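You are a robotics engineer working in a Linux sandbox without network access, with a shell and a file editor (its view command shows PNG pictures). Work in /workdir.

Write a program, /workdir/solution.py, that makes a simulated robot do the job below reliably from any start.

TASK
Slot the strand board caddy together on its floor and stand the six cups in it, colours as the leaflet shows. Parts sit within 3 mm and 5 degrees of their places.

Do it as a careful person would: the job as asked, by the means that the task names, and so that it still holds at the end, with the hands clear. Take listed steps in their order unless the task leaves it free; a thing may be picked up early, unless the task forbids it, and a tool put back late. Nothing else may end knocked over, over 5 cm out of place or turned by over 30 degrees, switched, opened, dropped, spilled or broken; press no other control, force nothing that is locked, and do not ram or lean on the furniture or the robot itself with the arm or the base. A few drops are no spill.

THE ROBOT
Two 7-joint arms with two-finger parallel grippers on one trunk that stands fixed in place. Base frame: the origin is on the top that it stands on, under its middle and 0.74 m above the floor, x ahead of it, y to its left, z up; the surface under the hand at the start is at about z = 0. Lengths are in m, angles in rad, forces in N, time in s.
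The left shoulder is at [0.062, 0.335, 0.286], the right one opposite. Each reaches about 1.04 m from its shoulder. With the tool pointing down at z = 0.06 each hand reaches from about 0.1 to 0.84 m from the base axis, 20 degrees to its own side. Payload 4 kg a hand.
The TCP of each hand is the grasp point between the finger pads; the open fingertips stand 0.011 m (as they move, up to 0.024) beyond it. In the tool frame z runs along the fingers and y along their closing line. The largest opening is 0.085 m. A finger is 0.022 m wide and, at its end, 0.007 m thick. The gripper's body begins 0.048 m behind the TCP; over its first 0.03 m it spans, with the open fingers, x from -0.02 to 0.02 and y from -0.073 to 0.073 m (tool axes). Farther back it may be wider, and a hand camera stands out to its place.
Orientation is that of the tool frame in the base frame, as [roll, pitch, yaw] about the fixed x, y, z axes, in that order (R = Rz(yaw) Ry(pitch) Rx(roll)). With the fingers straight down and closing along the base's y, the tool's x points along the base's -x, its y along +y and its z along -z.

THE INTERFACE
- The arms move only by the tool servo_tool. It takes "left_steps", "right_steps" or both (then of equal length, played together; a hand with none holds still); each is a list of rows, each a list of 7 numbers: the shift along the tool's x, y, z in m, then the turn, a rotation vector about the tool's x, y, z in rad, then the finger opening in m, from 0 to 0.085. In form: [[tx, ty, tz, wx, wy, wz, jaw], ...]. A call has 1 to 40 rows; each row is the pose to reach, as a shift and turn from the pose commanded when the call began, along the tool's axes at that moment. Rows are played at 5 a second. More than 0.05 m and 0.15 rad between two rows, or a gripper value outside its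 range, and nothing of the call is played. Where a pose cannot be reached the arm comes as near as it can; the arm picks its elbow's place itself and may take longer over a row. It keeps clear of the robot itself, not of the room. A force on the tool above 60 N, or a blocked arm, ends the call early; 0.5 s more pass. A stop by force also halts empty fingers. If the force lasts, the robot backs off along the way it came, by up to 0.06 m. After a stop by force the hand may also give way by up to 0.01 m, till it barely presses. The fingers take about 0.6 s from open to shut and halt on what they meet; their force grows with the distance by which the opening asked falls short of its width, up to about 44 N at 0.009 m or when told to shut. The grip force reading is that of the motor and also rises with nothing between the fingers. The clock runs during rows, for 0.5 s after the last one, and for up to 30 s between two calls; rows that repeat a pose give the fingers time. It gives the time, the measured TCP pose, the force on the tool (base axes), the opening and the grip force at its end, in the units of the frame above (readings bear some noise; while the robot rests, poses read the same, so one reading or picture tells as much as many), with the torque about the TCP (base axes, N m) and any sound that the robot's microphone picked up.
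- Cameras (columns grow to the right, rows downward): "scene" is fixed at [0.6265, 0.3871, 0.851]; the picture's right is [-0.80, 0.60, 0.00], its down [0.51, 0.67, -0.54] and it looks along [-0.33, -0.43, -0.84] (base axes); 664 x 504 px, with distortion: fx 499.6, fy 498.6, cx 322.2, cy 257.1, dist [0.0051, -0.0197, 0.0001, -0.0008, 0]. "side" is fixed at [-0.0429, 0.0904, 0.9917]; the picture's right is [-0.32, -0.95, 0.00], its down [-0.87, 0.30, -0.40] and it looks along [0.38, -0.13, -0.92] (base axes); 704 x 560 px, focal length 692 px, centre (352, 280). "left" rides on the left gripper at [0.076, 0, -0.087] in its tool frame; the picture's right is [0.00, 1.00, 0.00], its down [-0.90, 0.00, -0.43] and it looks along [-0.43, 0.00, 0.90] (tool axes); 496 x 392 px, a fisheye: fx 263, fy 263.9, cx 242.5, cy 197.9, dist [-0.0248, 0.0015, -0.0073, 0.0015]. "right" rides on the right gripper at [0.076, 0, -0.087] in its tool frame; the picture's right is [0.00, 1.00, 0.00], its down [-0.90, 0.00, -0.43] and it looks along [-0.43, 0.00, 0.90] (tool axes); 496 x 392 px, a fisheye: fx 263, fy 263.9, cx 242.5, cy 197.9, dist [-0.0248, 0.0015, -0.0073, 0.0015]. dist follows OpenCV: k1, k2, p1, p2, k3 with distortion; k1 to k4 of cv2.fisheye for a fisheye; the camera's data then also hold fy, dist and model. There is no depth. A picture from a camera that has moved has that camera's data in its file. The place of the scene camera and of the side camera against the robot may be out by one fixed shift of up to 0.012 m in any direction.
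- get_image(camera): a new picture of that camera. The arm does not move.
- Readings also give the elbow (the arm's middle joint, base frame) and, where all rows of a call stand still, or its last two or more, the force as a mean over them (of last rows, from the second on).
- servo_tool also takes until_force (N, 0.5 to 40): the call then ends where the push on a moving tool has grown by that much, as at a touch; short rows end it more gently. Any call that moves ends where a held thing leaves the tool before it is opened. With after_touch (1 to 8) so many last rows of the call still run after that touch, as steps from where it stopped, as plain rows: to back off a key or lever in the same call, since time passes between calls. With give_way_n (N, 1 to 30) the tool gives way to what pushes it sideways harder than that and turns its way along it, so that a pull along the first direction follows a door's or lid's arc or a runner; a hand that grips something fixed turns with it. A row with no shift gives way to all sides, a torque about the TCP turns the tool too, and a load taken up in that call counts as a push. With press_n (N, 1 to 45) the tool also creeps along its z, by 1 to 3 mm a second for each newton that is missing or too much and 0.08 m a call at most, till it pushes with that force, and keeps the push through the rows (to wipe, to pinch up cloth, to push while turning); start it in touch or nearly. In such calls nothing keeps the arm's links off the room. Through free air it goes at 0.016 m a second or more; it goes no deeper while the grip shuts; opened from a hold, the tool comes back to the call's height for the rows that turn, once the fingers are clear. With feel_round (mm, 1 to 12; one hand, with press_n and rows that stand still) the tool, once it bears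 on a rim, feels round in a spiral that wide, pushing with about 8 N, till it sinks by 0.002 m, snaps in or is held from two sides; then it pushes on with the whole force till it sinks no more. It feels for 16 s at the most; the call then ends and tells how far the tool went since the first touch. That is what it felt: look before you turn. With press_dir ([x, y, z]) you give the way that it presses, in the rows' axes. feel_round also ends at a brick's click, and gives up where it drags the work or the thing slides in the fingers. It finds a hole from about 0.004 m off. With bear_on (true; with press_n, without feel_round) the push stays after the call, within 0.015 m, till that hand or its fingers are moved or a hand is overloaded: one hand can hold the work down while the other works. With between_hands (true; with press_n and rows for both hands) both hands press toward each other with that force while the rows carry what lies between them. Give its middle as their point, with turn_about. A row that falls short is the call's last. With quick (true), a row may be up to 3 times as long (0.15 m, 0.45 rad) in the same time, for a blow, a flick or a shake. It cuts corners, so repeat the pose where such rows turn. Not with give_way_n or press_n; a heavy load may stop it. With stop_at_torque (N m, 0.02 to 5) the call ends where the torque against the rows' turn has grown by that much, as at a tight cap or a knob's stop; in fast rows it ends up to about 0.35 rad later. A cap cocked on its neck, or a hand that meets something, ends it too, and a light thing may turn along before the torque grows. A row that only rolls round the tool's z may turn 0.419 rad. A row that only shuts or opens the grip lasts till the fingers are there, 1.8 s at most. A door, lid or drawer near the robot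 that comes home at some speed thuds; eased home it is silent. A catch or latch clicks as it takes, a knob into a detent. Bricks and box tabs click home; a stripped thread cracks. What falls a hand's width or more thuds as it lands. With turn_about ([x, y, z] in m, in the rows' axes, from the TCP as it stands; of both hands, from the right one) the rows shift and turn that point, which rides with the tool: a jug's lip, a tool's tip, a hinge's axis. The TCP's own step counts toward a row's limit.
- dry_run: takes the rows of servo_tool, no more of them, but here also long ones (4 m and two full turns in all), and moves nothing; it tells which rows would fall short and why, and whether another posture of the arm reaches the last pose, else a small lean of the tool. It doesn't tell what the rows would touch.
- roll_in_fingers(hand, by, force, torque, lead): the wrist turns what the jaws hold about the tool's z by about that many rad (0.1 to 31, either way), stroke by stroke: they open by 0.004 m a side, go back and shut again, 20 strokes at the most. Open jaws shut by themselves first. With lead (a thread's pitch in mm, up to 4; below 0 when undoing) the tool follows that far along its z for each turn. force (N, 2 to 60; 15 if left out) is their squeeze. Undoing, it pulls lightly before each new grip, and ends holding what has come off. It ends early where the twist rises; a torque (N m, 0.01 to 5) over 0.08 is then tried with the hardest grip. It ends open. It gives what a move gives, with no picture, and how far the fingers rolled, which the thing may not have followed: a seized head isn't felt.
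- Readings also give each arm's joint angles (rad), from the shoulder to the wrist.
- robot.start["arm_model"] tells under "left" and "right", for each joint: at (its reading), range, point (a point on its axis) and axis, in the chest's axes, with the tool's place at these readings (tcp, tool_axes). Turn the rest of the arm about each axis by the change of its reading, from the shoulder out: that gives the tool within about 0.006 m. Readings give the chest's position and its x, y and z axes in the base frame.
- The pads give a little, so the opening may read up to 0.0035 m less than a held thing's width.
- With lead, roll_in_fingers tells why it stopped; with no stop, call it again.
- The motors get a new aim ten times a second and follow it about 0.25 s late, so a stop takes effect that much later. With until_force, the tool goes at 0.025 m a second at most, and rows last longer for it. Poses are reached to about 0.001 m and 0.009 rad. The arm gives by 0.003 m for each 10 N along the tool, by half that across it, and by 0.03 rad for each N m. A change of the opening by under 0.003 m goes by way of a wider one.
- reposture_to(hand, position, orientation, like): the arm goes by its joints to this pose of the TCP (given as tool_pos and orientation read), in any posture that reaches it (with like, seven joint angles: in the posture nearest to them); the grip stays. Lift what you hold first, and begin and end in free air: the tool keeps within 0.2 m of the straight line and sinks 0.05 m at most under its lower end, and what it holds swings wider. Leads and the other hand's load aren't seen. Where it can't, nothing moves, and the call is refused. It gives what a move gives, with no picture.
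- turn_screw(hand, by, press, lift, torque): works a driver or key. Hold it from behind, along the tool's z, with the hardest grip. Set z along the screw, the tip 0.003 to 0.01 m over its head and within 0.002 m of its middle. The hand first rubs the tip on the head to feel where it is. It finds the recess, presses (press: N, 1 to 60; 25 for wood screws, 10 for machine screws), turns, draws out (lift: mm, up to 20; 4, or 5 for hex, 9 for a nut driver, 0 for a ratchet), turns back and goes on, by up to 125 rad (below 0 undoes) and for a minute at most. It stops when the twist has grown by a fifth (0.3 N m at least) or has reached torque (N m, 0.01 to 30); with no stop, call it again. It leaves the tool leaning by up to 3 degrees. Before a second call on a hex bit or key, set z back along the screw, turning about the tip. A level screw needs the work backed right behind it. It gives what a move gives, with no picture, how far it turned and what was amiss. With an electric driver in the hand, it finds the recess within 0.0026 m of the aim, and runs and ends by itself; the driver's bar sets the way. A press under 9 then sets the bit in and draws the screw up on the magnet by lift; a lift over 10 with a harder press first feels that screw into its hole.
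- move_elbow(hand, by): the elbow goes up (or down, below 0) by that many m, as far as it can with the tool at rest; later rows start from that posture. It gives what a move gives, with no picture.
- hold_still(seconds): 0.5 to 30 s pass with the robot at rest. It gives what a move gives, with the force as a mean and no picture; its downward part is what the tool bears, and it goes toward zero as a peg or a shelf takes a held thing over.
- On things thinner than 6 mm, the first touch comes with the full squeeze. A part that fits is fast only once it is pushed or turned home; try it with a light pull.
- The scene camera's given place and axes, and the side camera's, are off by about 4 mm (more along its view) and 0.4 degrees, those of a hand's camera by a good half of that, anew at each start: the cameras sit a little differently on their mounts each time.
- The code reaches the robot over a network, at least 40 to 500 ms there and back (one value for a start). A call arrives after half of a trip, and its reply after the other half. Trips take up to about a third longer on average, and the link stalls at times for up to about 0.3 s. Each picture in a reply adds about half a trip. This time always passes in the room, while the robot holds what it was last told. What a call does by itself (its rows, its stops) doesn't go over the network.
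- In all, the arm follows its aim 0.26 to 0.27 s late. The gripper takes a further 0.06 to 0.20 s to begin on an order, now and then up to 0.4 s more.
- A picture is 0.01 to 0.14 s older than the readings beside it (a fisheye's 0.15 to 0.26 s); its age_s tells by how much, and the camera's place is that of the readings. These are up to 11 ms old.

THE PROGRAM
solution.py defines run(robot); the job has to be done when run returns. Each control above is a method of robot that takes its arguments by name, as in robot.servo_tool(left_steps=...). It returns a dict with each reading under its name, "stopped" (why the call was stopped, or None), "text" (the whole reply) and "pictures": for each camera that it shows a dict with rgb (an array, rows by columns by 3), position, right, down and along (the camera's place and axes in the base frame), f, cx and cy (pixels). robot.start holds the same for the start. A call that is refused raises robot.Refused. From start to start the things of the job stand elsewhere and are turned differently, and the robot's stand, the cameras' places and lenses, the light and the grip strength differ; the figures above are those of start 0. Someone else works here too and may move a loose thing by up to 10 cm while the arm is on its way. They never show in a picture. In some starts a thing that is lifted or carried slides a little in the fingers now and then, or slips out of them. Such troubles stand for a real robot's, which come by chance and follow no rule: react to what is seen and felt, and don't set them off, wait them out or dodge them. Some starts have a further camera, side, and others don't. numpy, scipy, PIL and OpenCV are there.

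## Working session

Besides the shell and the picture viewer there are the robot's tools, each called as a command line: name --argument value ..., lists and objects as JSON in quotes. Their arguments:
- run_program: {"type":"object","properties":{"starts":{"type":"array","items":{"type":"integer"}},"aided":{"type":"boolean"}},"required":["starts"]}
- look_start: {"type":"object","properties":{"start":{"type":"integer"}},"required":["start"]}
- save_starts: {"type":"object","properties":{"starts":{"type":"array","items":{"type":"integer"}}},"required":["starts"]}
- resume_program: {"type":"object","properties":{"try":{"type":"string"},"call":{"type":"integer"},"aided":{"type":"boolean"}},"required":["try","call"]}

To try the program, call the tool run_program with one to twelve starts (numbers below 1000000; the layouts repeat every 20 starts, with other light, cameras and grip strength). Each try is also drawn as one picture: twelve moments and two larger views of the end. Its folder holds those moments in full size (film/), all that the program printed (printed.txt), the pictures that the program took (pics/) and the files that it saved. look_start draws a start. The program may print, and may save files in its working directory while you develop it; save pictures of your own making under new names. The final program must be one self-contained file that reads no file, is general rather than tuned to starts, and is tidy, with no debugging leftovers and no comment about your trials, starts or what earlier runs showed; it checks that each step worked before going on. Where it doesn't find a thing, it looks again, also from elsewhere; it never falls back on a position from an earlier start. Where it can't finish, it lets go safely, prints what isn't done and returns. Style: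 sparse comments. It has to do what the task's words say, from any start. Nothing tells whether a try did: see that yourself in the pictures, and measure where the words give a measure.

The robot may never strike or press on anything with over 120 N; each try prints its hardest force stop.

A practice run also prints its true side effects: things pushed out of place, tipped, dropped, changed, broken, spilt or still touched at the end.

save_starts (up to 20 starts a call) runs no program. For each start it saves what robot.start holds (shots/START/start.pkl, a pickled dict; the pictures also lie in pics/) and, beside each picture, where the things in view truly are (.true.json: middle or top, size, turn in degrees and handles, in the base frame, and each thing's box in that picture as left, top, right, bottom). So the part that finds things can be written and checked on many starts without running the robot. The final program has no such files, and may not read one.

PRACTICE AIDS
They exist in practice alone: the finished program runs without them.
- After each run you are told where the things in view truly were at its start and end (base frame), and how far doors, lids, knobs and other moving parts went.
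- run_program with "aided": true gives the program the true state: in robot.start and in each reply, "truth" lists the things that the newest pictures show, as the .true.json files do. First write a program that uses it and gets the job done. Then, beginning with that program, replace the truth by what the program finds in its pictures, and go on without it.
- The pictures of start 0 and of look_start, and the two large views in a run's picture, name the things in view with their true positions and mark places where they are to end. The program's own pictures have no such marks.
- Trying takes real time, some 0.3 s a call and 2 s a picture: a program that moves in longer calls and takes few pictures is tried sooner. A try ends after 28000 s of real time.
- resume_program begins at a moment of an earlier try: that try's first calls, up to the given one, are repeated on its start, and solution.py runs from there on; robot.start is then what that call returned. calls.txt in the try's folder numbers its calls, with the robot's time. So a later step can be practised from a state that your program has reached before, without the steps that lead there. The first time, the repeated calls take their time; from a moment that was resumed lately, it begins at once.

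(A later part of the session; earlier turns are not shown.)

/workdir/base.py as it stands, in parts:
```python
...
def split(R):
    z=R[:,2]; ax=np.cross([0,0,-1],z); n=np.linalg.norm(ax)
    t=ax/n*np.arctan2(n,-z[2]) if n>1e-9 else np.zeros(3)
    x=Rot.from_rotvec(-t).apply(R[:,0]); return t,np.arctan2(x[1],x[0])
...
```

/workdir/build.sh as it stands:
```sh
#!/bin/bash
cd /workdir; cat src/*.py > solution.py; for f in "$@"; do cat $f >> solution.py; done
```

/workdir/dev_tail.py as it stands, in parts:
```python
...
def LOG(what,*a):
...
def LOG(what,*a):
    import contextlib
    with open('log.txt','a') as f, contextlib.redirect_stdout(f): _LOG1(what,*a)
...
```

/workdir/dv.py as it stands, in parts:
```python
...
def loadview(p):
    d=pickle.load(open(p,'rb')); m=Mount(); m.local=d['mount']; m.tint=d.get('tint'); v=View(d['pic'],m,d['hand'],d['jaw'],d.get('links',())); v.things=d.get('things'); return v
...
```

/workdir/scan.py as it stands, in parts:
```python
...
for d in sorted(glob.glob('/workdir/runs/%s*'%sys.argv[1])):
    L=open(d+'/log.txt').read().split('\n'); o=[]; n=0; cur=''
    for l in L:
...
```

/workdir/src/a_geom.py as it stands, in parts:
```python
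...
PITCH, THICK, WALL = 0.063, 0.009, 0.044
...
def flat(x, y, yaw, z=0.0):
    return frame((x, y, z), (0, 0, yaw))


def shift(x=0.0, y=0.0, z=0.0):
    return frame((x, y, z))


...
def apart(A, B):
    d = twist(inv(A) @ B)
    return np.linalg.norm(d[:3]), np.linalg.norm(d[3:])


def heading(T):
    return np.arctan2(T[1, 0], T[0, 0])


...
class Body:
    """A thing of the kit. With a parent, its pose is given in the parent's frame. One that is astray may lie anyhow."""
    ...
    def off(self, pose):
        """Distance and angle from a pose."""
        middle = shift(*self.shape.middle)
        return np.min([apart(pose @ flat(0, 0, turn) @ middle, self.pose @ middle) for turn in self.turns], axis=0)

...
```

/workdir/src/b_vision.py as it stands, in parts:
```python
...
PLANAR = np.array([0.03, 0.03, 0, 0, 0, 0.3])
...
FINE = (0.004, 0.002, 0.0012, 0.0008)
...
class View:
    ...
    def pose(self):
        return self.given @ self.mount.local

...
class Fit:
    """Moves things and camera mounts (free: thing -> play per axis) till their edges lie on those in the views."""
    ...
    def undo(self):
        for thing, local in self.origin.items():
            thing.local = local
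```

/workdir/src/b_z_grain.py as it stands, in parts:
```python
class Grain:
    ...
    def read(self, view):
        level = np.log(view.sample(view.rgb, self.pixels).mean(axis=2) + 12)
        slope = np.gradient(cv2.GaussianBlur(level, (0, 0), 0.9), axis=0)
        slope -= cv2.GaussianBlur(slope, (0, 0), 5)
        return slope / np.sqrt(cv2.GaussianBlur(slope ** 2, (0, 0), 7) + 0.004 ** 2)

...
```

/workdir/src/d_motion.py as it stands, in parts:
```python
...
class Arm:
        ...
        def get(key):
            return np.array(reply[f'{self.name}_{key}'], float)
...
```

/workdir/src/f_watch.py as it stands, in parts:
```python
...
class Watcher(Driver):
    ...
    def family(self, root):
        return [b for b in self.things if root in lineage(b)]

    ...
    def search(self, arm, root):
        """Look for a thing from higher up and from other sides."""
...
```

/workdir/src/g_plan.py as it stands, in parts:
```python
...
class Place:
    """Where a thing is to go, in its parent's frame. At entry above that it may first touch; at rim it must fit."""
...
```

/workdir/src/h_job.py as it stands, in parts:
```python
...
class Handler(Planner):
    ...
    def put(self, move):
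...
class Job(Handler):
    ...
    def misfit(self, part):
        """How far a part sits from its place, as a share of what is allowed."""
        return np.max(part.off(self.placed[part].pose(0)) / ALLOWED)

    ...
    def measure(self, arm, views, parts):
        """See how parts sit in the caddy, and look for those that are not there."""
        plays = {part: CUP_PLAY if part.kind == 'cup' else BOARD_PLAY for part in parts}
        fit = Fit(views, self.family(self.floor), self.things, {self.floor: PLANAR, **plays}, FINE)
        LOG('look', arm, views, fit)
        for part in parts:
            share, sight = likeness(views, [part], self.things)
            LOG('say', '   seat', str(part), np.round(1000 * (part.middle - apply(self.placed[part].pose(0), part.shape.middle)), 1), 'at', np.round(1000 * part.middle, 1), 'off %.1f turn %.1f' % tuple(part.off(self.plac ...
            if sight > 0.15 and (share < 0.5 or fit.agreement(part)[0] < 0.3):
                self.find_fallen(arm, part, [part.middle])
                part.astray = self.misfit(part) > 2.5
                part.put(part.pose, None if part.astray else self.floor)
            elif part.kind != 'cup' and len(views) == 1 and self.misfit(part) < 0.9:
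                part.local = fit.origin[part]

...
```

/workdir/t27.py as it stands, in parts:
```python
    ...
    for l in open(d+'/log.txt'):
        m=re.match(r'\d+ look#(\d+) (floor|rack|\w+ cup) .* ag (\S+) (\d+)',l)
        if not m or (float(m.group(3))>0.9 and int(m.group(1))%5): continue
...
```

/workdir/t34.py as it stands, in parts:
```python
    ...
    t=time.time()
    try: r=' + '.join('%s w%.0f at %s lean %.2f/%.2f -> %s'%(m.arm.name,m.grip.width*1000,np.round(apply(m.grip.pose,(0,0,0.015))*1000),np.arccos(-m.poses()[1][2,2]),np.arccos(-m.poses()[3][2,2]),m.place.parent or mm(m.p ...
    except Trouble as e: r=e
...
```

View /workdir/runs/031_start235/film.png

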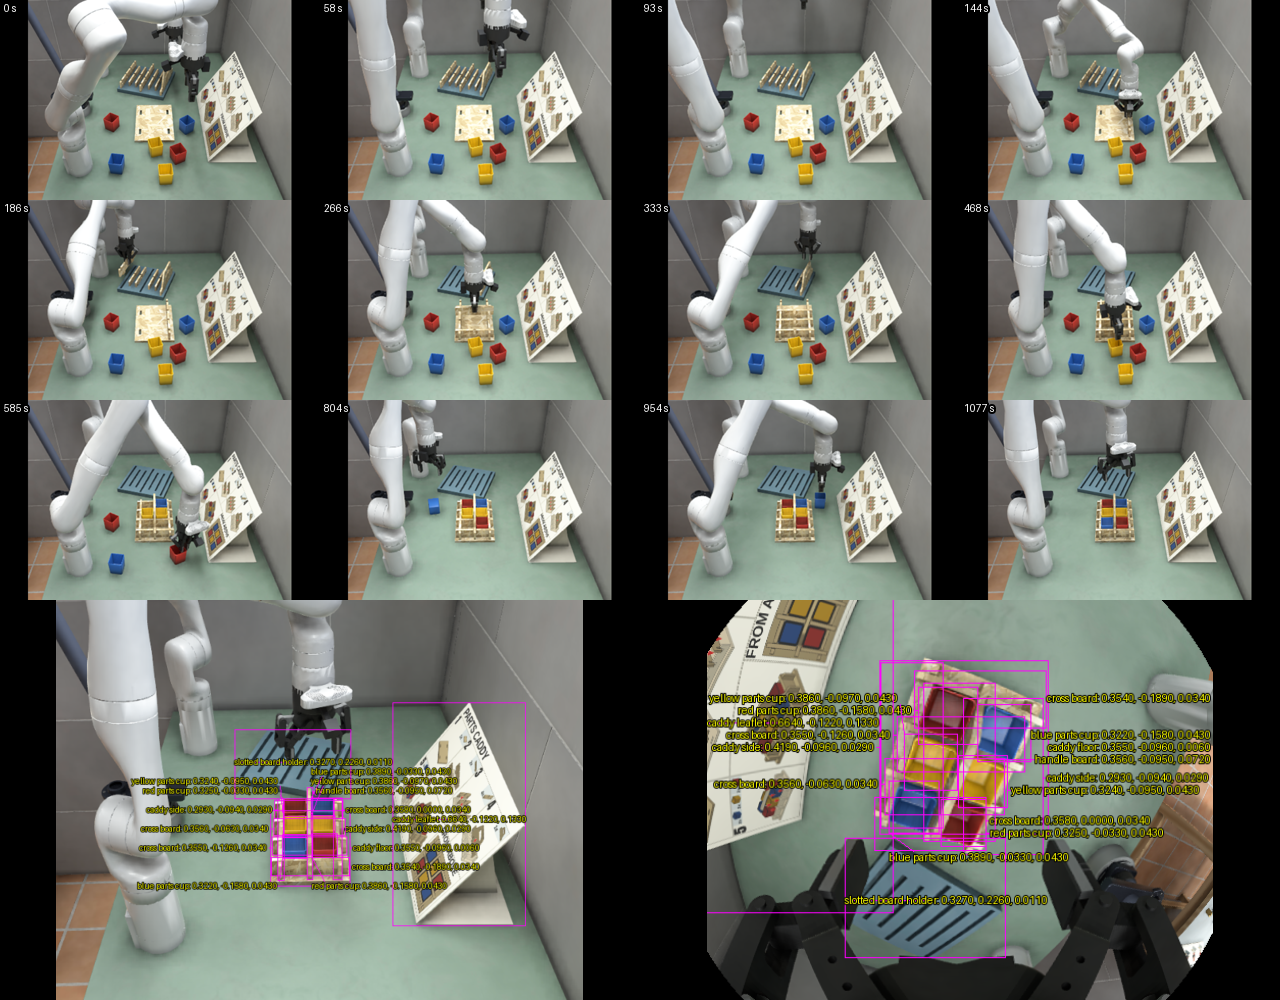

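```bash
cd /workdir && python - <<'E'
p='src/h_job.py'; s=open(p).read()
old="""        fit = Fit(views, self.family(self.floor), self.things, {self.floor: PLANAR, **plays}, FINE)
        LOG('look', arm, views, fit)
"""
new="""        fit = Fit(views, self.family(self.floor), self.things, {self.floor: PLANAR, **plays}, FINE)
        if sunk := [part for part in parts if part.local[2, 3] < -0.0007]:
            fit.undo()
            for part in sunk:  # It can be no lower than flat on the floor.
                part.local, plays[part] = flat(*part.local[:2, 3], heading(part.local)), np.multiply(plays[part], (1, 1, 0, 0, 0, 1))
            fit = Fit(views, self.family(self.floor), self.things, {self.floor: PLANAR, **plays}, FINE)
        LOG('look', arm, views, fit)
"""
assert old in s; open(p,'w').write(s.replace(old,new))
E
./build.sh dev_tail.py; cat dv.py; cat t32.py | head -30
```

```text
# dev helpers: load the sources and draw fits
import glob, pickle, json, time, sys
exec(''.join(open(f).read() for f in sorted(glob.glob('/workdir/src/*.py'))))
np.set_printoptions(suppress=True, linewidth=200)
def save(p,im): cv2.imwrite(p,np.ascontiguousarray(np.clip(im,0,255).astype(np.uint8)[...,::-1]))
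def old_view(path,hand,mount):
    r,l=pickle.load(open(path,'rb')); T=frame(l[hand+'_tool_pos'],Rotation.from_euler('xyz',l[hand+'_orientation']).as_rotvec())
    return View(r['pictures'][hand],mount,T,l[hand+'_opening']),l
def draw(view,fit=None,scale=2,bodies=(),crop=None):
    im=cv2.resize(view.rgb,None,fx=scale,fy=scale,interpolation=cv2.INTER_CUBIC).clip(0,255).astype(np.uint8)
    def dot(p,c): cv2.circle(im,tuple(np.int32(((p+0.5)*scale-0.5)*16).tolist()),16,c,-1,cv2.LINE_AA,4)
    for v,b,e in (fit.found if fit else []):
        if v is not view: continue
        p,r=fit.residual(v,b,e)
        for q,rr,w in zip(v.lens(p),r,e[3]): dot(q,(0,255,0) if abs(rr)<1 and w>0.15 else (255,0,255))
    for b in bodies:
        for q in view.project(apply(b.pose,b.shape.samples[:,0])): dot(np.clip(q,-50,2000),(255,0,0))
    return im if crop is None else im[int(crop[1]*scale):int(crop[3]*scale),int(crop[0]*scale):int(crop[2]*scale)]
def sheet(p,ims,cols=2):
    h=max(i.shape[0] for i in ims); w=max(i.shape[1] for i in ims)
    ims=[np.pad(i,((0,h-i.shape[0]),(0,w-i.shape[1]),(0,0))) for i in ims]
    while len(ims)%cols: ims.append(np.zeros_like(ims[0]))
    save(p,np.vstack([np.hstack(ims[i:i+cols]) for i in range(0,len(ims),cols)]))
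def mm(T): t=twist(T); return np.round(np.r_[t[:3]*1000,t[3:]*1000],1)
def loadview(p):
    d=pickle.load(open(p,'rb')); m=Mount(); m.local=d['mount']; m.tint=d.get('tint'); v=View(d['pic'],m,d['hand'],d['jaw'],d.get('links',())); v.things=d.get('things'); return v
def rv(run,i): return loadview(glob.glob('/workdir/runs/%s*/view%03d.pkl'%(run,i))[0])
exec(open('/workdir/dev_tail.py').read().split('def from_truth')[1].split('def which_start')[0].join(['def from_truth','']))
def truth(n):
    class J: things=[]
    j=J(); j.things=[]; from_truth(j,n); return j
def start_views(n):
    st=pickle.load(open('/workdir/shots/%d/start.pkl'%n,'rb')); arms=[Arm(k,st) for k in('left','right')]
    vs=[View(st['pictures'][a.name],a.mount,a.pose) for a in arms]+[View(st['pictures'][k],Mount()) for k in st['pictures'] if k not in('left','right')]
    return st,arms,vs
def all_views(run,n):
    st,arms,vs=start_views(n)
    links=[c for a in arms for c in a.capsules(a.joints)]+POLE
    for v in vs: v.links=links
    if run:
        for d in pickle.load(open('/workdir/runs/%s/survey.pkl'%run,'rb'))[2:]:
            a=[a for a in arms if a.name==d['name']][0]; vs.append(View(d['pic'],a.mount,d['hand'],d['jaw'],[a.capsules(a.joints)[0] for a in arms]+POLE))
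    return vs
PAL=np.array([(0,0,0),(0,150,0),(0,190,220),(190,130,60),(255,255,255),(255,0,0),(255,255,0),(0,0,255),(110,110,110)],np.uint8)
exec(open('dv.py').read())
V='-v' in sys.argv
def LOG(w,*a):
    if V: print(*a)
ims=[]
for f in sorted(g for a in sys.argv[2:] if a!='-v' for g in glob.glob('runs/%s*/drop*.pkl'%a)):
    d=pickle.load(open(f,'rb'))
    if (d['kind']=='cup')!=(sys.argv[1]=='cup'): continue
    vs=[loadview(f.rsplit('/',1)[0]+'/view%03d.pkl'%i) for i in d['views']]
    scene=[Body(k,T,colour=c) for k,c,T in vs[0].things]
    body=Body(d['kind'],np.eye(4),colour=d['colour']); spot=d['spot']*(1,1,0)+(0,0,0.03); t=time.time()
    score=(find_cup if d['kind']=='cup' else find_board)(body,[vs[i:i+2] for i in range(0,len(vs)-1,2)],scene,spot)
    c=apply(body.pose,(body.shape.corners.max(0)+body.shape.corners.min(0))/2)
    tr=min(d['truth'],key=lambda t:np.linalg.norm(np.array(t['centre'])-c))
    print(f[9:],len(vs),'%.2f'%score,tr['name'],'err',np.round(1000*(c-tr['centre']),1),'tilt %.0f'%np.degrees(np.arccos(body.pose[2,2])),tr['tilt'],'from spot %.0f'%(1000*np.linalg.norm((c-spot)[:2])),'%.0fs'%(time.time()-t))
    u=vs[2].project(c).astype(int); h=110 if d['kind']!='cup' else 55; u=np.clip(u,h,vs[2].size-h)
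    fit=Fit(vs[2:3],[body],scene,{},(0.0008,)); ims.append(draw(vs[2],fit,2,crop=(u[0]-h,u[1]-h,u[0]+h,u[1]+h)))
sheet('v/a.png',ims,4 if sys.argv[1]!='cup' else 7)
```

```bash
cd /workdir && cat > t58.py <<'E'
exec(open('dv.py').read())
import re
def LOG(*a): pass
NOM={'side':[shift(0,y,0) for y in (-PITCH,PITCH)],'cross':[flat(x*PITCH,0,np.pi/2) for x in (-1.5,-.5,.5,1.5)],'handle':[np.eye(4)],'cup':[shift(c*PITCH,s*PITCH/2,0) for c in(-1,0,1) for s in (1,-1)]}
for d in sorted(g for a in sys.argv[1:] for g in glob.glob('runs/%s*'%a)):
    L=open(d+'/log.txt').read().split('\n'); ids=[int(re.search(r'look#(\d+)',l).group(1)) for l,m,n in zip(L,L[1:],L[2:]) if 'look#' in l and m.startswith(' side board') and n.startswith(' side board')]
    out=[]
    for i in ids:
        vs=[loadview(d+'/view%03d.pkl'%k) for k in (i-2,i-1,i)]
        j=Job.__new__(Job); j.things=[Body(k,T,colour=c) for k,c,T in vs[-1].things]; j.floor=[b for b in j.things if b.kind=='floor'][0]; j.placed={}
        j.find_fallen=lambda *a: print('FALLEN')
        for b in j.things:
            for T in NOM.get(b.kind,[]):
                if b.off(j.floor.pose@T)[0]<0.008:
                    j.placed[b]=Place(j.floor,T); was=max(j.misfit(b),0); b.was=was
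                    b.put(min((j.floor.pose@T@flat(0,0,t) for t in b.turns),key=lambda P:apart(P,b.pose)[1]),j.floor)
        j.measure(None,vs,list(j.placed))
        out.append('%.2f/%.2f'%(max(b.was for b in j.placed if b.kind!='cup'),max(j.misfit(b) for b in j.placed if b.kind!='cup'))+(' c%.2f/%.2f'%(max(b.was for b in j.placed if b.kind=='cup'),max(j.misfit(b) for b in j.placed if b.kind=='cup')) if len(j.placed)>7 else ''))
    print(d[5:],' | '.join(out))
E
OMP_NUM_THREADS=1 python t58.py 029 030 031
```

```text
029_start200 0.32/0.32 | 0.28/0.25 c0.35/0.35
029_start204 0.41/0.41 | 0.31/0.28 c0.37/0.41
029_start208 0.24/0.24 | 0.31/0.28 c0.54/0.56
029_start210 0.34/0.34 | 0.61/0.21 c0.53/0.50
029_start211 0.22/0.22 | 0.28/0.27 c0.66/0.66
029_start212 0.27/0.27 | 0.28/0.25 c0.55/0.53
029_start213 0.31/0.31 | 0.26/0.22 c0.54/0.49
029_start214 0.35/0.35 | 0.32/0.23 c0.40/0.39
029_start215 0.53/0.41 | 0.63/0.32 c0.28/0.28
029_start216 0.48/0.48 | 0.37/0.33 c0.66/0.67
029_start217 0.25/0.25 | 0.26/0.23 c0.44/0.43
029_start74 0.41/0.41 | 0.39/0.36 c0.28/0.28
030_start218 0.30/0.30 | 0.29/0.27 c0.27/0.27
030_start219 0.26/0.26 | 0.33/0.29 c0.43/0.38
030_start220 0.39/0.39 | 0.38/0.34 c0.47/0.45
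030_start221 0.32/0.32 | 0.30/0.26 c0.41/0.39
030_start222 0.40/0.31 | 0.30/0.24 c0.53/0.52
030_start223 0.36/0.33 | 0.32/0.27 c0.54/0.55
030_start225 0.18/0.18 | 0.19/0.21 c0.52/0.42
030_start226 0.21/0.21 | 0.27/0.19 c0.50/0.49
030_start227 0.32/0.32 | 0.28/0.25 c0.44/0.44
030_start229 0.25/0.25 | 0.26/0.22 c0.69/0.64
030_start232 0.34/0.34 | 0.45/0.19 c0.48/0.54
030_start236 0.25/0.25 | 0.39/0.25 c0.41/0.38
031_start224 0.35/0.35 | 0.42/0.38 c0.52/0.44
031_start228 0.40/0.40 | 0.40/0.37 c0.41/0.34
031_start230 0.28/0.28 | 0.32/0.25 c0.30/0.33
031_start231 0.32/0.33 | 0.56/0.25 c0.45/0.45
031_start233 0.39/0.35 | 0.32/0.30 c0.44/0.42
031_start234 0.37/0.37 | 0.36/0.33 c0.53/0.51
031_start235 0.46/0.46 | 1.05/0.44 c0.41/0.37 | 1.20/0.48 c0.40/0.38 | 1.31/0.39 c0.43/0.36
031_start237 0.32/0.32 | 0.31/0.26 c0.56/0.58
031_start238 0.26/0.26 | 0.37/0.32 c0.56/0.51
031_start239 0.42/0.42 | 0.36/0.38 c0.58/0.57
031_start240 0.26/0.26 | 0.24/0.23 c0.55/0.61
031_start241 0.15/0.15 | 0.18/0.18 c0.39/0.41
```

```bash
cd /workdir && cat > strip.py <<'E'
"""src/*.py -> final.py without the development logging."""
import ast, glob, re, builtins, symtable
src=''.join(open(f).read() for f in sorted(glob.glob('/workdir/src/*.py')))
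lines=[l for l in src.split('\n') if not (re.match(r'\s*(for .*: )?LOG\(',l) or l.endswith('# LOG'))]
out='\n'.join(lines)
tree=ast.parse(out)
open('/workdir/final.py','w').write(out)
assert 'LOG' not in out and 'JOB' not in out
top=symtable.symtable(out,'f','exec'); glob_names={s.get_name() for s in top.get_symbols() if s.is_assigned() or s.is_imported() or s.is_namespace()}
def walk(t):
    for s in t.get_symbols():
        n=s.get_name()
        if s.is_referenced() and s.is_global() and n not in glob_names and not hasattr(builtins,n): print('UNDEFINED',n,t.get_name())
    for c in t.get_children(): walk(c)
walk(top)
for f in ast.walk(tree):
    if isinstance(f,ast.FunctionDef):
        stores={n.id for n in ast.walk(f) if isinstance(n,ast.Name) and isinstance(n.ctx,ast.Store)}|{a.arg for a in f.args.args}
        loads={n.id for n in ast.walk(f) if isinstance(n,ast.Name) and isinstance(n.ctx,ast.Load)}
        for n in stores-loads-{'_','self'}: print('unused local',n,'in',f.name)
loads=[n.id for n in ast.walk(tree) if isinstance(n,ast.Name) and isinstance(n.ctx,ast.Load)]+[n.attr for n in ast.walk(tree) if isinstance(n,ast.Attribute) and isinstance(n.ctx,ast.Load)]
defs=glob_names|{f.name for f in ast.walk(tree) if isinstance(f,ast.FunctionDef)}|{n.attr for n in ast.walk(tree) if isinstance(n,ast.Attribute) and isinstance(n.ctx,ast.Store)}
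print('unused',sorted(n for n in defs if n not in loads and not n.startswith('__')))
print(len(lines),'lines; longer than 130:',sum(len(l)>130 for l in lines),'longest',max(map(len,lines)))
E
python strip.py; awk 'length>130 {print FILENAME":"FNR": "length}' src/*.py | wc -l; python -c "import pyflakes" ; python -c "import black"; python -c "import pycodestyle"
```

```text
unused local room in plan
unused ['HALF_TURN', 'data', 'moment', 'on_plane', 'run']
2253 lines; longer than 130: 34 longest 163
41Traceback (most recent call last):
  File "<string>", line 1, in <module>
    import pyflakes
ModuleNotFoundError: No module named 'pyflakes'
Traceback (most recent call last):
  File "<string>", line 1, in <module>
    import black
ModuleNotFoundError: No module named 'black'
Traceback (most recent call last):
  File "<string>", line 1, in <module>
    import pycodestyle
ModuleNotFoundError: No module named 'pycodestyle'
```

run_program --starts '[242,243,244,245,246,247,248,249,250,251,252,253]'

```text
start 242: the program ran to its end; ended at 912 s after 331 calls; force stops 0; side effects: none; picture: runs/032_start242/film.png
truly, at the start (base frame, m): caddy floor middle [0.315, -0.15, 0.006], turned -90.0 degrees; caddy side middle [0.159, 0.162, 0.034], turned -87.0 degrees; caddy side middle [0.267, 0.168, 0.034], turned -87.0 degrees; cross board middle [0.195, 0.164, 0.028], turned -87.0 degrees; cross board middle [0.231, 0.166, 0.028], turned -87.0 degrees; cross board middle [0.303, 0.17, 0.028], turned -87.0 degrees; cross board middle [0.339, 0.173, 0.028], turned -87.0 degrees; handle board middle [0.375, 0.175, 0.066], turned -87.0 degrees; red parts cup middle [0.171, -0.203, 0.031], turned -60.0 degrees; red parts cup middle [0.254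, -0.382, 0.031], turned -91.0 degrees; yellow parts cup middle [0.404, -0.523, 0.031], turned 57.0 degrees; yellow parts cup middle [0.267, -0.463, 0.031], turned -77.0 degrees; blue parts cup middle [0.444, -0.218, 0.031], turned 93.0 degrees; blue parts cup middle [0.457, -0.371, 0.031], turned -22.0 degrees; caddy leaflet middle [0.598, -0.088, 0.133], turned -92.0 degrees; spacer sleeve middle [0.335, -0.565, 0.011], turned -90.0 degrees
truly, at the end (base frame, m): caddy floor middle [0.311, -0.152, 0.006], turned -89.0 degrees; caddy side middle [0.248, -0.153, 0.029], turned -89.0 degrees; caddy side middle [0.374, -0.15, 0.029], turned -89.0 degrees; cross board middle [0.31, -0.12, 0.034], turned -179.0 degrees; cross board middle [0.312, -0.246, 0.034], turned -179.0 degrees; cross board middle [0.311, -0.183, 0.034], turned -179.0 degrees; cross board middle [0.309, -0.057, 0.034], turned -179.0 degrees; handle board middle [0.31, -0.151, 0.072], turned -89.0 degrees; red parts cup middle [0.279, -0.09, 0.043], turned -89.0 degrees; red parts cup middle [0.345, -0.214, 0.043], turned -89.0 degrees; yellow parts cup middle [0.343, -0.151, 0.043], turned 92.0 degrees; yellow parts cup middle [0.279, -0.152, 0.043], turned 2.0 degrees; blue parts cup middle [0.281, -0.215, 0.043], turned -179.0 degrees; blue parts cup middle [0.34, -0.088, 0.043], turned 1.0 degrees; caddy leaflet middle [0.598, -0.088, 0.133], turned -92.0 degrees; slotted board holder middle [0.267, 0.168, 0.011], turned -87.0 degrees
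The caddy is together and the six cups stand in it.

start 243: the program ran to its end; ended at 1014 s after 362 calls; force stops 0; side effects: none; picture: runs/032_start243/film.png
truly, at the start (base frame, m): caddy floor middle [0.415, -0.224, 0.006], turned -17.0 degrees; caddy side middle [0.148, 0.127, 0.034], turned -106.0 degrees; caddy side middle [0.252, 0.098, 0.034], turned -106.0 degrees; cross board middle [0.183, 0.117, 0.028], turned -106.0 degrees; cross board middle [0.217, 0.107, 0.028], turned -106.0 degrees; cross board middle [0.287, 0.088, 0.028], turned -106.0 degrees; cross board middle [0.321, 0.078, 0.028], turned -106.0 degrees; handle board middle [0.356, 0.068, 0.066], turned -106.0 degrees; red parts cup middle [0.209, -0.11, 0.031], turned 138.0 degrees; red parts cup middle [0.231, -0.394, 0.031], turned 144.0 degrees; yellow parts cup middle [0.352, -0.423, 0.031], turned 17.0 degrees; yellow parts cup middle [0.284, -0.517, 0.031], turned -168.0 degrees; blue parts cup middle [0.466, -0.387, 0.031], turned 89.0 degrees; blue parts cup middle [0.376, -0.538, 0.031], turned 132.0 degrees; spacer sleeve middle [0.385, -0.615, 0.011], turned -90.0 degrees; spacer sleeve middle [0.33, -0.615, 0.011], turned -90.0 degrees
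truly, at the end (base frame, m): caddy floor middle [0.42, -0.228, 0.006], turned -17.0 degrees; caddy side middle [0.402, -0.288, 0.029], turned 163.0 degrees; caddy side middle [0.438, -0.168, 0.029], turned -17.0 degrees; cross board middle [0.451, -0.237, 0.034], turned -107.0 degrees; cross board middle [0.391, -0.219, 0.034], turned -107.0 degrees; cross board middle [0.33, -0.201, 0.034], turned -107.0 degrees; cross board middle [0.511, -0.255, 0.034], turned -107.0 degrees; handle board middle [0.421, -0.228, 0.072], turned 163.0 degrees; red parts cup middle [0.351, -0.24, 0.043], turned -17.0 degrees; red parts cup middle [0.489, -0.217, 0.043], turned 163.0 degrees; yellow parts cup middle [0.411, -0.258, 0.043], turned 73.0 degrees; yellow parts cup middle [0.429, -0.198, 0.043], turned -107.0 degrees; blue parts cup middle [0.471, -0.276, 0.043], turned 74.0 degrees; blue parts cup middle [0.368, -0.18, 0.043], turned 163.0 degrees; caddy leaflet middle [0.672, -0.236, 0.133], turned -88.0 degrees; spacer sleeve middle [0.385, -0.615, 0.011], turned -90.0 degrees
The caddy is together and the six cups stand in it.

start 244: the program ran to its end; ended at 837 s after 309 calls; force stops 0; side effects: none; picture: runs/032_start244/film.png
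truly, at the start (base frame, m): caddy floor middle [0.339, -0.183, 0.006], turned -103.0 degrees; caddy side middle [0.244, 0.091, 0.034], turned -73.0 degrees; caddy side middle [0.347, 0.123, 0.034], turned -73.0 degrees; cross board middle [0.278, 0.102, 0.028], turned -73.0 degrees; cross board middle [0.312, 0.113, 0.028], turned -73.0 degrees; cross board middle [0.381, 0.134, 0.028], turned -73.0 degrees; cross board middle [0.416, 0.145, 0.028], turned -73.0 degrees; handle board middle [0.45, 0.155, 0.066], turned -73.0 degrees; red parts cup middle [0.287, -0.53, 0.031], turned -53.0 degrees; red parts cup middle [0.581, -0.465, 0.031], turned 8.0 degrees; yellow parts cup middle [0.093, -0.188, 0.031], turned -104.0 degrees; yellow parts cup middle [0.161, -0.392, 0.031], turned -154.0 degrees; blue parts cup middle [0.48, -0.375, 0.031], turned -86.0 degrees; blue parts cup middle [0.323, -0.429, 0.031], turned 117.0 degrees; slotted board holder middle [0.347, 0.123, 0.011], turned -73.0 degrees; spacer sleeve middle [0.385, -0.615, 0.011], turned -90.0 degrees
truly, at the end (base frame, m): caddy floor middle [0.341, -0.183, 0.006], turned -103.0 degrees; caddy side middle [0.402, -0.197, 0.029], turned -103.0 degrees; caddy side middle [0.279, -0.169, 0.029], turned -103.0 degrees; cross board middle [0.361, -0.091, 0.034], turned -13.0 degrees; cross board middle [0.347, -0.152, 0.034], turned -13.0 degrees; cross board middle [0.333, -0.214, 0.034], turned -13.0 degrees; cross board middle [0.32, -0.275, 0.034], turned -13.0 degrees; handle board middle [0.34, -0.183, 0.072], turned -103.0 degrees; red parts cup middle [0.357, -0.252, 0.043], turned -13.0 degrees; red parts cup middle [0.322, -0.115, 0.043], turned 78.0 degrees; yellow parts cup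 middle [0.309, -0.177, 0.043], turned -103.0 degrees; yellow parts cup middle [0.37, -0.19, 0.043], turned -103.0 degrees; blue parts cup middle [0.384, -0.128, 0.043], turned -12.0 degrees; blue parts cup middle [0.297, -0.237, 0.043], turned 167.0 degrees; caddy leaflet middle [0.67, -0.192, 0.133], turned -91.0 degrees; slotted board holder middle [0.347, 0.123, 0.011], turned -73.0 degrees
The caddy is together and the six cups stand in it.

start 245: the program ran to its end; ended at 757 s after 294 calls; force stops 0; side effects: none; picture: runs/032_start245/film.png
truly, at the start (base frame, m): caddy floor middle [0.338, 0.013, 0.006], turned -95.0 degrees; caddy side middle [0.205, 0.332, 0.034], turned -103.0 degrees; caddy side middle [0.31, 0.307, 0.034], turned -103.0 degrees; cross board middle [0.24, 0.324, 0.028], turned -103.0 degrees; cross board middle [0.275, 0.315, 0.028], turned -103.0 degrees; cross board middle [0.345, 0.299, 0.028], turned -103.0 degrees; cross board middle [0.38, 0.29, 0.028], turned -103.0 degrees; handle board middle [0.415, 0.282, 0.066], turned -103.0 degrees; red parts cup middle [0.157, -0.057, 0.031], turned 54.0 degrees; red parts cup middle [0.428, -0.326, 0.031], turned -82.0 degrees; yellow parts cup middle [0.538, -0.316, 0.031], turned 94.0 degrees; yellow parts cup middle [0.335, -0.267, 0.031], turned -165.0 degrees; blue parts cup middle [0.437, -0.213, 0.031], turned -107.0 degrees; blue parts cup middle [0.225, -0.217, 0.031], turned -111.0 degrees; caddy leaflet middle [0.625, -0.003, 0.133], turned -82.0 degrees; slotted board holder middle [0.31, 0.307, 0.011], turned -103.0 degrees
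truly, at the end (base frame, m): caddy floor middle [0.338, 0.011, 0.006], turned -95.0 degrees; caddy side middle [0.276, 0.017, 0.029], turned -95.0 degrees; caddy side middle [0.401, 0.006, 0.029], turned -95.0 degrees; cross board middle [0.33, -0.082, 0.034], turned 175.0 degrees; cross board middle [0.336, -0.02, 0.034], turned 175.0 degrees; cross board middle [0.341, 0.043, 0.034], turned 175.0 degrees; cross board middle [0.347, 0.106, 0.034], turned 175.0 degrees; handle board middle [0.339, 0.012, 0.072], turned -95.0 degrees; red parts cup middle [0.364, -0.053, 0.043], turned -5.0 degrees; red parts cup middle [0.313, 0.076, 0.043], turned -5.0 degrees; yellow parts cup middle [0.307, 0.013, 0.043], turned 175.0 degrees; yellow parts cup middle [0.369, 0.007, 0.043], turned -95.0 degrees; blue parts cup middle [0.3, -0.05, 0.043], turned -95.0 degrees; blue parts cup middle [0.376, 0.073, 0.043], turned -95.0 degrees; caddy leaflet middle [0.625, -0.003, 0.133], turned -82.0 degrees; slotted board holder middle [0.31, 0.307, 0.011], turned -103.0 degrees
The caddy is together and the six cups stand in it.

start 246: the program ran to its end; ended at 996 s after 362 calls; force stops 0; side effects: none; picture: runs/032_start246/film.png
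truly, at the start (base frame, m): caddy floor middle [0.203, -0.154, 0.006], turned 100.0 degrees; caddy side middle [0.15, 0.16, 0.034], turned -82.0 degrees; caddy side middle [0.257, 0.175, 0.034], turned -82.0 degrees; cross board middle [0.186, 0.165, 0.028], turned -82.0 degrees; cross board middle [0.222, 0.17, 0.028], turned -82.0 degrees; cross board middle [0.293, 0.18, 0.028], turned -82.0 degrees; cross board middle [0.329, 0.185, 0.028], turned -82.0 degrees; handle board middle [0.364, 0.189, 0.066], turned -82.0 degrees; red parts cup middle [0.302, -0.361, 0.031], turned -38.0 degrees; red parts cup middle [0.268, -0.497, 0.031], turned -113.0 degrees; yellow parts cup middle [0.177, -0.446, 0.031], turned -19.0 degrees; yellow parts cup middle [0.175, -0.34, 0.031], turned -12.0 degrees; blue parts cup middle [0.374, -0.196, 0.031], turned -144.0 degrees; blue parts cup middle [0.429, -0.496, 0.031], turned -41.0 degrees; caddy leaflet middle [0.563, -0.11, 0.133], turned -90.0 degrees; slotted board holder middle [0.257, 0.175, 0.011], turned -82.0 degrees
truly, at the end (base frame, m): caddy floor middle [0.203, -0.156, 0.006], turned 101.0 degrees; caddy side middle [0.142, -0.167, 0.029], turned 101.0 degrees; caddy side middle [0.265, -0.144, 0.029], turned -79.0 degrees; cross board middle [0.186, -0.062, 0.034], turned -169.0 degrees; cross board middle [0.198, -0.124, 0.034], turned -169.0 degrees; cross board middle [0.221, -0.248, 0.034], turned -169.0 degrees; cross board middle [0.209, -0.186, 0.034], turned -169.0 degrees; handle board middle [0.204, -0.155, 0.072], turned -79.0 degrees; red parts cup middle [0.246, -0.211, 0.043], turned 11.0 degrees; red parts cup middle [0.161, -0.1, 0.043], turned 11.0 degrees; yellow parts cup middle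 [0.173, -0.162, 0.043], turned 11.0 degrees; yellow parts cup middle [0.235, -0.149, 0.043], turned -79.0 degrees; blue parts cup middle [0.223, -0.089, 0.043], turned -169.0 degrees; blue parts cup middle [0.183, -0.223, 0.043], turned 10.0 degrees; caddy leaflet middle [0.563, -0.11, 0.133], turned -90.0 degrees; slotted board holder middle [0.257, 0.175, 0.011], turned -82.0 degrees
The caddy is together and the six cups stand in it.

start 247: the program ran to its end; ended at 773 s after 316 calls; force stops 0; side effects: none; picture: runs/032_start247/film.png
truly, at the start (base frame, m): caddy floor middle [0.327, -0.161, 0.006], turned -20.0 degrees; caddy side middle [0.271, 0.106, 0.034], turned -82.0 degrees; caddy side middle [0.378, 0.122, 0.034], turned -82.0 degrees; cross board middle [0.307, 0.111, 0.028], turned -82.0 degrees; cross board middle [0.342, 0.116, 0.028], turned -82.0 degrees; cross board middle [0.414, 0.127, 0.028], turned -82.0 degrees; cross board middle [0.449, 0.132, 0.028], turned -82.0 degrees; handle board middle [0.485, 0.137, 0.066], turned -82.0 degrees; red parts cup middle [0.196, -0.375, 0.031], turned -28.0 degrees; red parts cup middle [0.359, -0.428, 0.031], turned 18.0 degrees; yellow parts cup middle [0.413, -0.338, 0.031], turned -149.0 degrees; yellow parts cup middle [0.381, -0.525, 0.031], turned -61.0 degrees; blue parts cup middle [0.515, -0.358, 0.031], turned 172.0 degrees; blue parts cup middle [0.08, -0.49, 0.031], turned 159.0 degrees; spacer sleeve middle [0.385, -0.615, 0.011], turned -90.0 degrees; caddy leaflet middle [0.679, -0.19, 0.133], turned -89.0 degrees
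truly, at the end (base frame, m): caddy floor middle [0.33, -0.164, 0.006], turned -20.0 degrees; caddy side middle [0.351, -0.104, 0.029], turned -20.0 degrees; caddy side middle [0.309, -0.223, 0.029], turned -20.0 degrees; cross board middle [0.241, -0.132, 0.034], turned -110.0 degrees; cross board middle [0.3, -0.153, 0.034], turned -110.0 degrees; cross board middle [0.359, -0.174, 0.034], turned -110.0 degrees; cross board middle [0.419, -0.195, 0.034], turned -110.0 degrees; handle board middle [0.329, -0.164, 0.072], turned -20.0 degrees; red parts cup middle [0.261, -0.173, 0.043], turned 161.0 degrees; red parts cup middle [0.401, -0.156, 0.043], turned 71.0 degrees; yellow parts cup middle [0.341, -0.134, 0.043], turned -110.0 degrees; yellow parts cup middle [0.321, -0.193, 0.043], turned -19.0 degrees; blue parts cup middle [0.283, -0.112, 0.043], turned -109.0 degrees; blue parts cup middle [0.379, -0.215, 0.043], turned -109.0 degrees; caddy leaflet middle [0.679, -0.19, 0.133], turned -89.0 degrees; slotted board holder middle [0.377, 0.123, 0.011], turned -82.0 degrees
The caddy is together and the six cups stand in it.

start 248: the program ran to its end; ended at 785 s after 295 calls; force stops 0; side effects: none; picture: runs/032_start248/film.png
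truly, at the start (base frame, m): caddy floor middle [0.386, -0.038, 0.006], turned 86.0 degrees; caddy side middle [0.241, 0.257, 0.034], turned -69.0 degrees; caddy side middle [0.342, 0.296, 0.034], turned -69.0 degrees; cross board middle [0.275, 0.27, 0.028], turned -69.0 degrees; cross board middle [0.309, 0.283, 0.028], turned -69.0 degrees; cross board middle [0.376, 0.308, 0.028], turned -69.0 degrees; cross board middle [0.41, 0.321, 0.028], turned -69.0 degrees; handle board middle [0.443, 0.334, 0.066], turned -69.0 degrees; red parts cup middle [0.534, -0.29, 0.031], turned 157.0 degrees; red parts cup middle [0.401, -0.332, 0.031], turned 61.0 degrees; yellow parts cup middle [0.2, 0.014, 0.031], turned 37.0 degrees; yellow parts cup middle [0.053, -0.17, 0.031], turned 173.0 degrees; blue parts cup middle [0.429, -0.239, 0.031], turned 151.0 degrees; blue parts cup middle [0.096, -0.03, 0.031], turned 163.0 degrees; spacer sleeve middle [0.385, -0.415, 0.011], turned -90.0 degrees; caddy leaflet middle [0.636, 0.078, 0.133], turned -87.0 degrees
truly, at the end (base frame, m): caddy floor middle [0.386, -0.038, 0.006], turned 86.0 degrees; caddy side middle [0.323, -0.033, 0.029], turned -94.0 degrees; caddy side middle [0.449, -0.042, 0.029], turned -94.0 degrees; cross board middle [0.38, -0.131, 0.034], turned 176.0 degrees; cross board middle [0.384, -0.068, 0.034], turned 176.0 degrees; cross board middle [0.389, -0.006, 0.034], turned 176.0 degrees; cross board middle [0.394, 0.057, 0.034], turned 176.0 degrees; handle board middle [0.387, -0.037, 0.072], turned -94.0 degrees; red parts cup middle [0.36, 0.028, 0.043], turned 176.0 degrees; red parts cup middle [0.413, -0.102, 0.043], turned 86.0 degrees; yellow parts cup middle [0.417, -0.041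, 0.043], turned 86.0 degrees; yellow parts cup middle [0.355, -0.036, 0.043], turned 177.0 degrees; blue parts cup middle [0.423, 0.023, 0.043], turned 176.0 degrees; blue parts cup middle [0.35, -0.098, 0.043], turned 176.0 degrees; caddy leaflet middle [0.636, 0.078, 0.133], turned -87.0 degrees; spacer sleeve middle [0.385, -0.415, 0.011], turned -90.0 degrees
The caddy is together and the six cups stand in it.

start 249: the program ran to its end; ended at 882 s after 303 calls; force stops 0; side effects: none; picture: runs/032_start249/film.png
truly, at the start (base frame, m): caddy floor middle [0.233, -0.027, 0.006], turned -88.0 degrees; caddy side middle [0.19, 0.288, 0.034], turned -91.0 degrees; caddy side middle [0.298, 0.287, 0.034], turned -91.0 degrees; cross board middle [0.226, 0.287, 0.028], turned -91.0 degrees; cross board middle [0.262, 0.287, 0.028], turned -91.0 degrees; cross board middle [0.334, 0.286, 0.028], turned -91.0 degrees; cross board middle [0.37, 0.286, 0.028], turned -91.0 degrees; handle board middle [0.406, 0.286, 0.066], turned -91.0 degrees; red parts cup middle [0.041, -0.119, 0.031], turned -140.0 degrees; red parts cup middle [0.336, -0.216, 0.031], turned 42.0 degrees; yellow parts cup middle [0.394, -0.012, 0.031], turned 81.0 degrees; yellow parts cup middle [0.441, -0.389, 0.031], turned 91.0 degrees; blue parts cup middle [0.491, -0.241, 0.031], turned -8.0 degrees; blue parts cup middle [0.212, -0.247, 0.031], turned -102.0 degrees; caddy leaflet middle [0.568, 0.02, 0.133], turned -92.0 degrees; slotted board holder middle [0.298, 0.287, 0.011], turned -91.0 degrees
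truly, at the end (base frame, m): caddy floor middle [0.235, -0.029, 0.006], turned -88.0 degrees; caddy side middle [0.298, -0.026, 0.029], turned -88.0 degrees; caddy side middle [0.172, -0.031, 0.029], turned -88.0 degrees; cross board middle [0.236, -0.059, 0.034], turned -178.0 degrees; cross board middle [0.234, 0.004, 0.034], turned -178.0 degrees; cross board middle [0.231, 0.067, 0.034], turned -178.0 degrees; cross board middle [0.239, -0.122, 0.034], turned -178.0 degrees; handle board middle [0.235, -0.028, 0.072], turned -88.0 degrees; red parts cup middle [0.269, -0.091, 0.043], turned -87.0 degrees; red parts cup middle [0.201, 0.032, 0.043], turned 93.0 degrees; yellow parts cup middle [0.267, -0.028, 0.043], turned 93.0 degrees; yellow parts cup middle [0.204, -0.03, 0.043], turned -177.0 degrees; blue parts cup middle [0.264, 0.035, 0.043], turned 3.0 degrees; blue parts cup middle [0.207, -0.093, 0.043], turned -88.0 degrees; caddy leaflet middle [0.568, 0.02, 0.133], turned -92.0 degrees; slotted board holder middle [0.298, 0.287, 0.011], turned -91.0 degrees
The caddy is together and the six cups stand in it.

start 250: the program ran to its end; ended at 877 s after 304 calls; force stops 0; side effects: none; picture: runs/032_start250/film.png
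truly, at the start (base frame, m): caddy floor middle [0.341, -0.123, 0.006], turned -100.0 degrees; caddy side middle [0.267, 0.235, 0.034], turned -109.0 degrees; caddy side middle [0.369, 0.199, 0.034], turned -109.0 degrees; cross board middle [0.301, 0.223, 0.028], turned -109.0 degrees; cross board middle [0.335, 0.211, 0.028], turned -109.0 degrees; cross board middle [0.403, 0.187, 0.028], turned -109.0 degrees; cross board middle [0.437, 0.175, 0.028], turned -109.0 degrees; handle board middle [0.471, 0.164, 0.066], turned -109.0 degrees; red parts cup middle [0.096, -0.201, 0.031], turned -170.0 degrees; red parts cup middle [0.558, -0.308, 0.031], turned 6.0 degrees; yellow parts cup middle [0.449, -0.373, 0.031], turned -99.0 degrees; yellow parts cup middle [0.526, -0.469, 0.031], turned 53.0 degrees; blue parts cup middle [0.509, -0.227, 0.031], turned -64.0 degrees; blue parts cup middle [0.321, -0.324, 0.031], turned -117.0 degrees; slotted board holder middle [0.369, 0.199, 0.011], turned -109.0 degrees; caddy leaflet middle [0.672, -0.035, 0.133], turned -89.0 degrees
truly, at the end (base frame, m): caddy floor middle [0.34, -0.117, 0.006], turned -100.0 degrees; caddy side middle [0.277, -0.106, 0.029], turned -100.0 degrees; caddy side middle [0.402, -0.127, 0.029], turned -100.0 degrees; cross board middle [0.334, -0.147, 0.034], turned 170.0 degrees; cross board middle [0.345, -0.085, 0.034], turned 170.0 degrees; cross board middle [0.356, -0.023, 0.034], turned 170.0 degrees; cross board middle [0.324, -0.21, 0.034], turned 170.0 degrees; handle board middle [0.34, -0.116, 0.072], turned -100.0 degrees; red parts cup middle [0.319, -0.05, 0.043], turned -99.0 degrees; red parts cup middle [0.36, -0.184, 0.043], turned -10.0 degrees; yellow parts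 cup middle [0.37, -0.123, 0.043], turned -99.0 degrees; yellow parts cup middle [0.309, -0.112, 0.043], turned 81.0 degrees; blue parts cup middle [0.298, -0.174, 0.043], turned -9.0 degrees; blue parts cup middle [0.381, -0.061, 0.043], turned 170.0 degrees; caddy leaflet middle [0.672, -0.035, 0.133], turned -89.0 degrees; slotted board holder middle [0.37, 0.199, 0.011], turned -109.0 degrees
The caddy is together and the six cups stand in it.

start 251: the program ran to its end; ended at 867 s after 330 calls; force stops 0; side effects: none; picture: runs/032_start251/film.png
truly, at the start (base frame, m): caddy floor middle [0.388, 0.0, 0.006], turned 9.0 degrees; caddy side middle [0.195, 0.297, 0.034], turned -100.0 degrees; caddy side middle [0.301, 0.279, 0.034], turned -100.0 degrees; cross board middle [0.23, 0.291, 0.028], turned -100.0 degrees; cross board middle [0.266, 0.285, 0.028], turned -100.0 degrees; cross board middle [0.337, 0.273, 0.028], turned -100.0 degrees; cross board middle [0.372, 0.266, 0.028], turned -100.0 degrees; handle board middle [0.408, 0.26, 0.066], turned -100.0 degrees; red parts cup middle [0.202, -0.08, 0.031], turned 113.0 degrees; red parts cup middle [0.287, -0.162, 0.031], turned -37.0 degrees; yellow parts cup middle [0.367, -0.319, 0.031], turned 142.0 degrees; yellow parts cup middle [0.405, -0.227, 0.031], turned -34.0 degrees; blue parts cup middle [0.577, -0.291, 0.031], turned 77.0 degrees; blue parts cup middle [0.257, -0.26, 0.031], turned -129.0 degrees; caddy leaflet middle [0.657, 0.039, 0.133], turned -87.0 degrees; slotted board holder middle [0.301, 0.279, 0.011], turned -100.0 degrees
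truly, at the end (base frame, m): caddy floor middle [0.393, -0.001, 0.006], turned 9.0 degrees; caddy side middle [0.404, -0.063, 0.029], turned -171.0 degrees; caddy side middle [0.384, 0.062, 0.029], turned -171.0 degrees; cross board middle [0.301, -0.015, 0.034], turned -81.0 degrees; cross board middle [0.363, -0.005, 0.034], turned -81.0 degrees; cross board middle [0.425, 0.005, 0.034], turned -81.0 degrees; cross board middle [0.487, 0.014, 0.034], turned -81.0 degrees; handle board middle [0.394, 0.0, 0.072], turned -171.0 degrees; red parts cup middle [0.451, 0.04, 0.043], turned 99.0 degrees; red parts cup middle [0.336, -0.042, 0.043], turned -81.0 degrees; yellow parts cup middle [0.399, -0.032, 0.043], turned -171.0 degrees; yellow parts cup middle [0.388, 0.03, 0.043], turned 9.0 degrees; blue parts cup middle [0.326, 0.021, 0.043], turned 99.0 degrees; blue parts cup middle [0.461, -0.022, 0.043], turned -171.0 degrees; caddy leaflet middle [0.657, 0.039, 0.133], turned -87.0 degrees; slotted board holder middle [0.303, 0.278, 0.011], turned -100.0 degrees
The caddy is together and the six cups stand in it.

start 252: the program ran to its end; ended at 822 s after 311 calls; force stops 0; side effects: none; picture: runs/032_start252/film.png
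truly, at the start (base frame, m): caddy floor middle [0.157, -0.149, 0.006], turned 178.0 degrees; caddy side middle [0.148, 0.085, 0.034], turned -75.0 degrees; caddy side middle [0.252, 0.113, 0.034], turned -75.0 degrees; cross board middle [0.183, 0.094, 0.028], turned -75.0 degrees; cross board middle [0.218, 0.104, 0.028], turned -75.0 degrees; cross board middle [0.287, 0.122, 0.028], turned -75.0 degrees; cross board middle [0.322, 0.132, 0.028], turned -75.0 degrees; handle board middle [0.357, 0.141, 0.066], turned -75.0 degrees; red parts cup middle [0.39, -0.15, 0.031], turned 149.0 degrees; red parts cup middle [0.411, -0.38, 0.031], turned -27.0 degrees; yellow parts cup middle [0.165, -0.344, 0.031], turned -99.0 degrees; yellow parts cup middle [0.38, -0.55, 0.031], turned 0.0 degrees; blue parts cup middle [0.174, -0.447, 0.031], turned 150.0 degrees; blue parts cup middle [0.275, -0.361, 0.031], turned -95.0 degrees; caddy leaflet middle [0.568, -0.115, 0.133], turned -92.0 degrees; spacer sleeve middle [0.285, -0.565, 0.011], turned -90.0 degrees
truly, at the end (base frame, m): caddy floor middle [0.194, -0.149, 0.006], turned 177.0 degrees; caddy side middle [0.191, -0.212, 0.029], turned -3.0 degrees; caddy side middle [0.197, -0.086, 0.029], turned 177.0 degrees; cross board middle [0.162, -0.147, 0.034], turned -93.0 degrees; cross board middle [0.225, -0.15, 0.034], turned -93.0 degrees; cross board middle [0.288, -0.153, 0.034], turned -93.0 degrees; cross board middle [0.099, -0.144, 0.034], turned -93.0 degrees; handle board middle [0.194, -0.149, 0.072], turned -3.0 degrees; red parts cup middle [0.13, -0.177, 0.043], turned 87.0 degrees; red parts cup middle [0.259, -0.12, 0.043], turned -2.0 degrees; yellow parts cup middle [0.193, -0.18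, 0.043], turned -93.0 degrees; yellow parts cup middle [0.196, -0.116, 0.043], turned 88.0 degrees; blue parts cup middle [0.256, -0.182, 0.043], turned 178.0 degrees; blue parts cup middle [0.133, -0.114, 0.043], turned 87.0 degrees; slotted board holder middle [0.252, 0.113, 0.011], turned -75.0 degrees; caddy leaflet middle [0.568, -0.115, 0.133], turned -92.0 degrees
The caddy is together and the six cups stand in it.

start 253: the program ran to its end; ended at 740 s after 298 calls; force stops 0; side effects: none; picture: runs/032_start253/film.png
truly, at the start (base frame, m): caddy floor middle [0.374, -0.137, 0.006], turned -94.0 degrees; caddy side middle [0.253, 0.17, 0.034], turned -68.0 degrees; caddy side middle [0.353, 0.21, 0.034], turned -68.0 degrees; cross board middle [0.287, 0.183, 0.028], turned -68.0 degrees; cross board middle [0.32, 0.197, 0.028], turned -68.0 degrees; cross board middle [0.387, 0.224, 0.028], turned -68.0 degrees; cross board middle [0.42, 0.237, 0.028], turned -68.0 degrees; handle board middle [0.454, 0.251, 0.066], turned -68.0 degrees; red parts cup middle [0.226, -0.082, 0.031], turned 47.0 degrees; red parts cup middle [0.19, -0.311, 0.031], turned 81.0 degrees; yellow parts cup middle [0.518, -0.373, 0.031], turned -143.0 degrees; yellow parts cup middle [0.432, -0.352, 0.031], turned 108.0 degrees; blue parts cup middle [0.511, -0.104, 0.031], turned 92.0 degrees; blue parts cup middle [0.29, -0.349, 0.031], turned 114.0 degrees; slotted board holder middle [0.353, 0.21, 0.011], turned -68.0 degrees; caddy leaflet middle [0.673, -0.082, 0.133], turned -88.0 degrees
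truly, at the end (base frame, m): caddy floor middle [0.375, -0.135, 0.006], turned -93.0 degrees; caddy side middle [0.312, -0.131, 0.029], turned -94.0 degrees; caddy side middle [0.438, -0.139, 0.029], turned -94.0 degrees; cross board middle [0.373, -0.167, 0.034], turned -3.0 degrees; cross board middle [0.377, -0.104, 0.034], turned -3.0 degrees; cross board middle [0.381, -0.041, 0.034], turned -4.0 degrees; cross board middle [0.369, -0.23, 0.034], turned 177.0 degrees; handle board middle [0.375, -0.136, 0.072], turned -93.0 degrees; red parts cup middle [0.402, -0.201, 0.043], turned -3.0 degrees; red parts cup middle [0.346, -0.071, 0.043], turned 87.0 degrees; yellow parts cup middle [0.344, -0.134, 0.043], turned -93.0 degrees; yellow parts cup middle [0.405, -0.138, 0.043], turned 177.0 degrees; blue parts cup middle [0.34, -0.196, 0.043], turned 87.0 degrees; blue parts cup middle [0.409, -0.074, 0.043], turned 86.0 degrees; caddy leaflet middle [0.673, -0.082, 0.133], turned -88.0 degrees; slotted board holder middle [0.353, 0.21, 0.011], turned -68.0 degrees
The caddy is together and the six cups stand in it.
```

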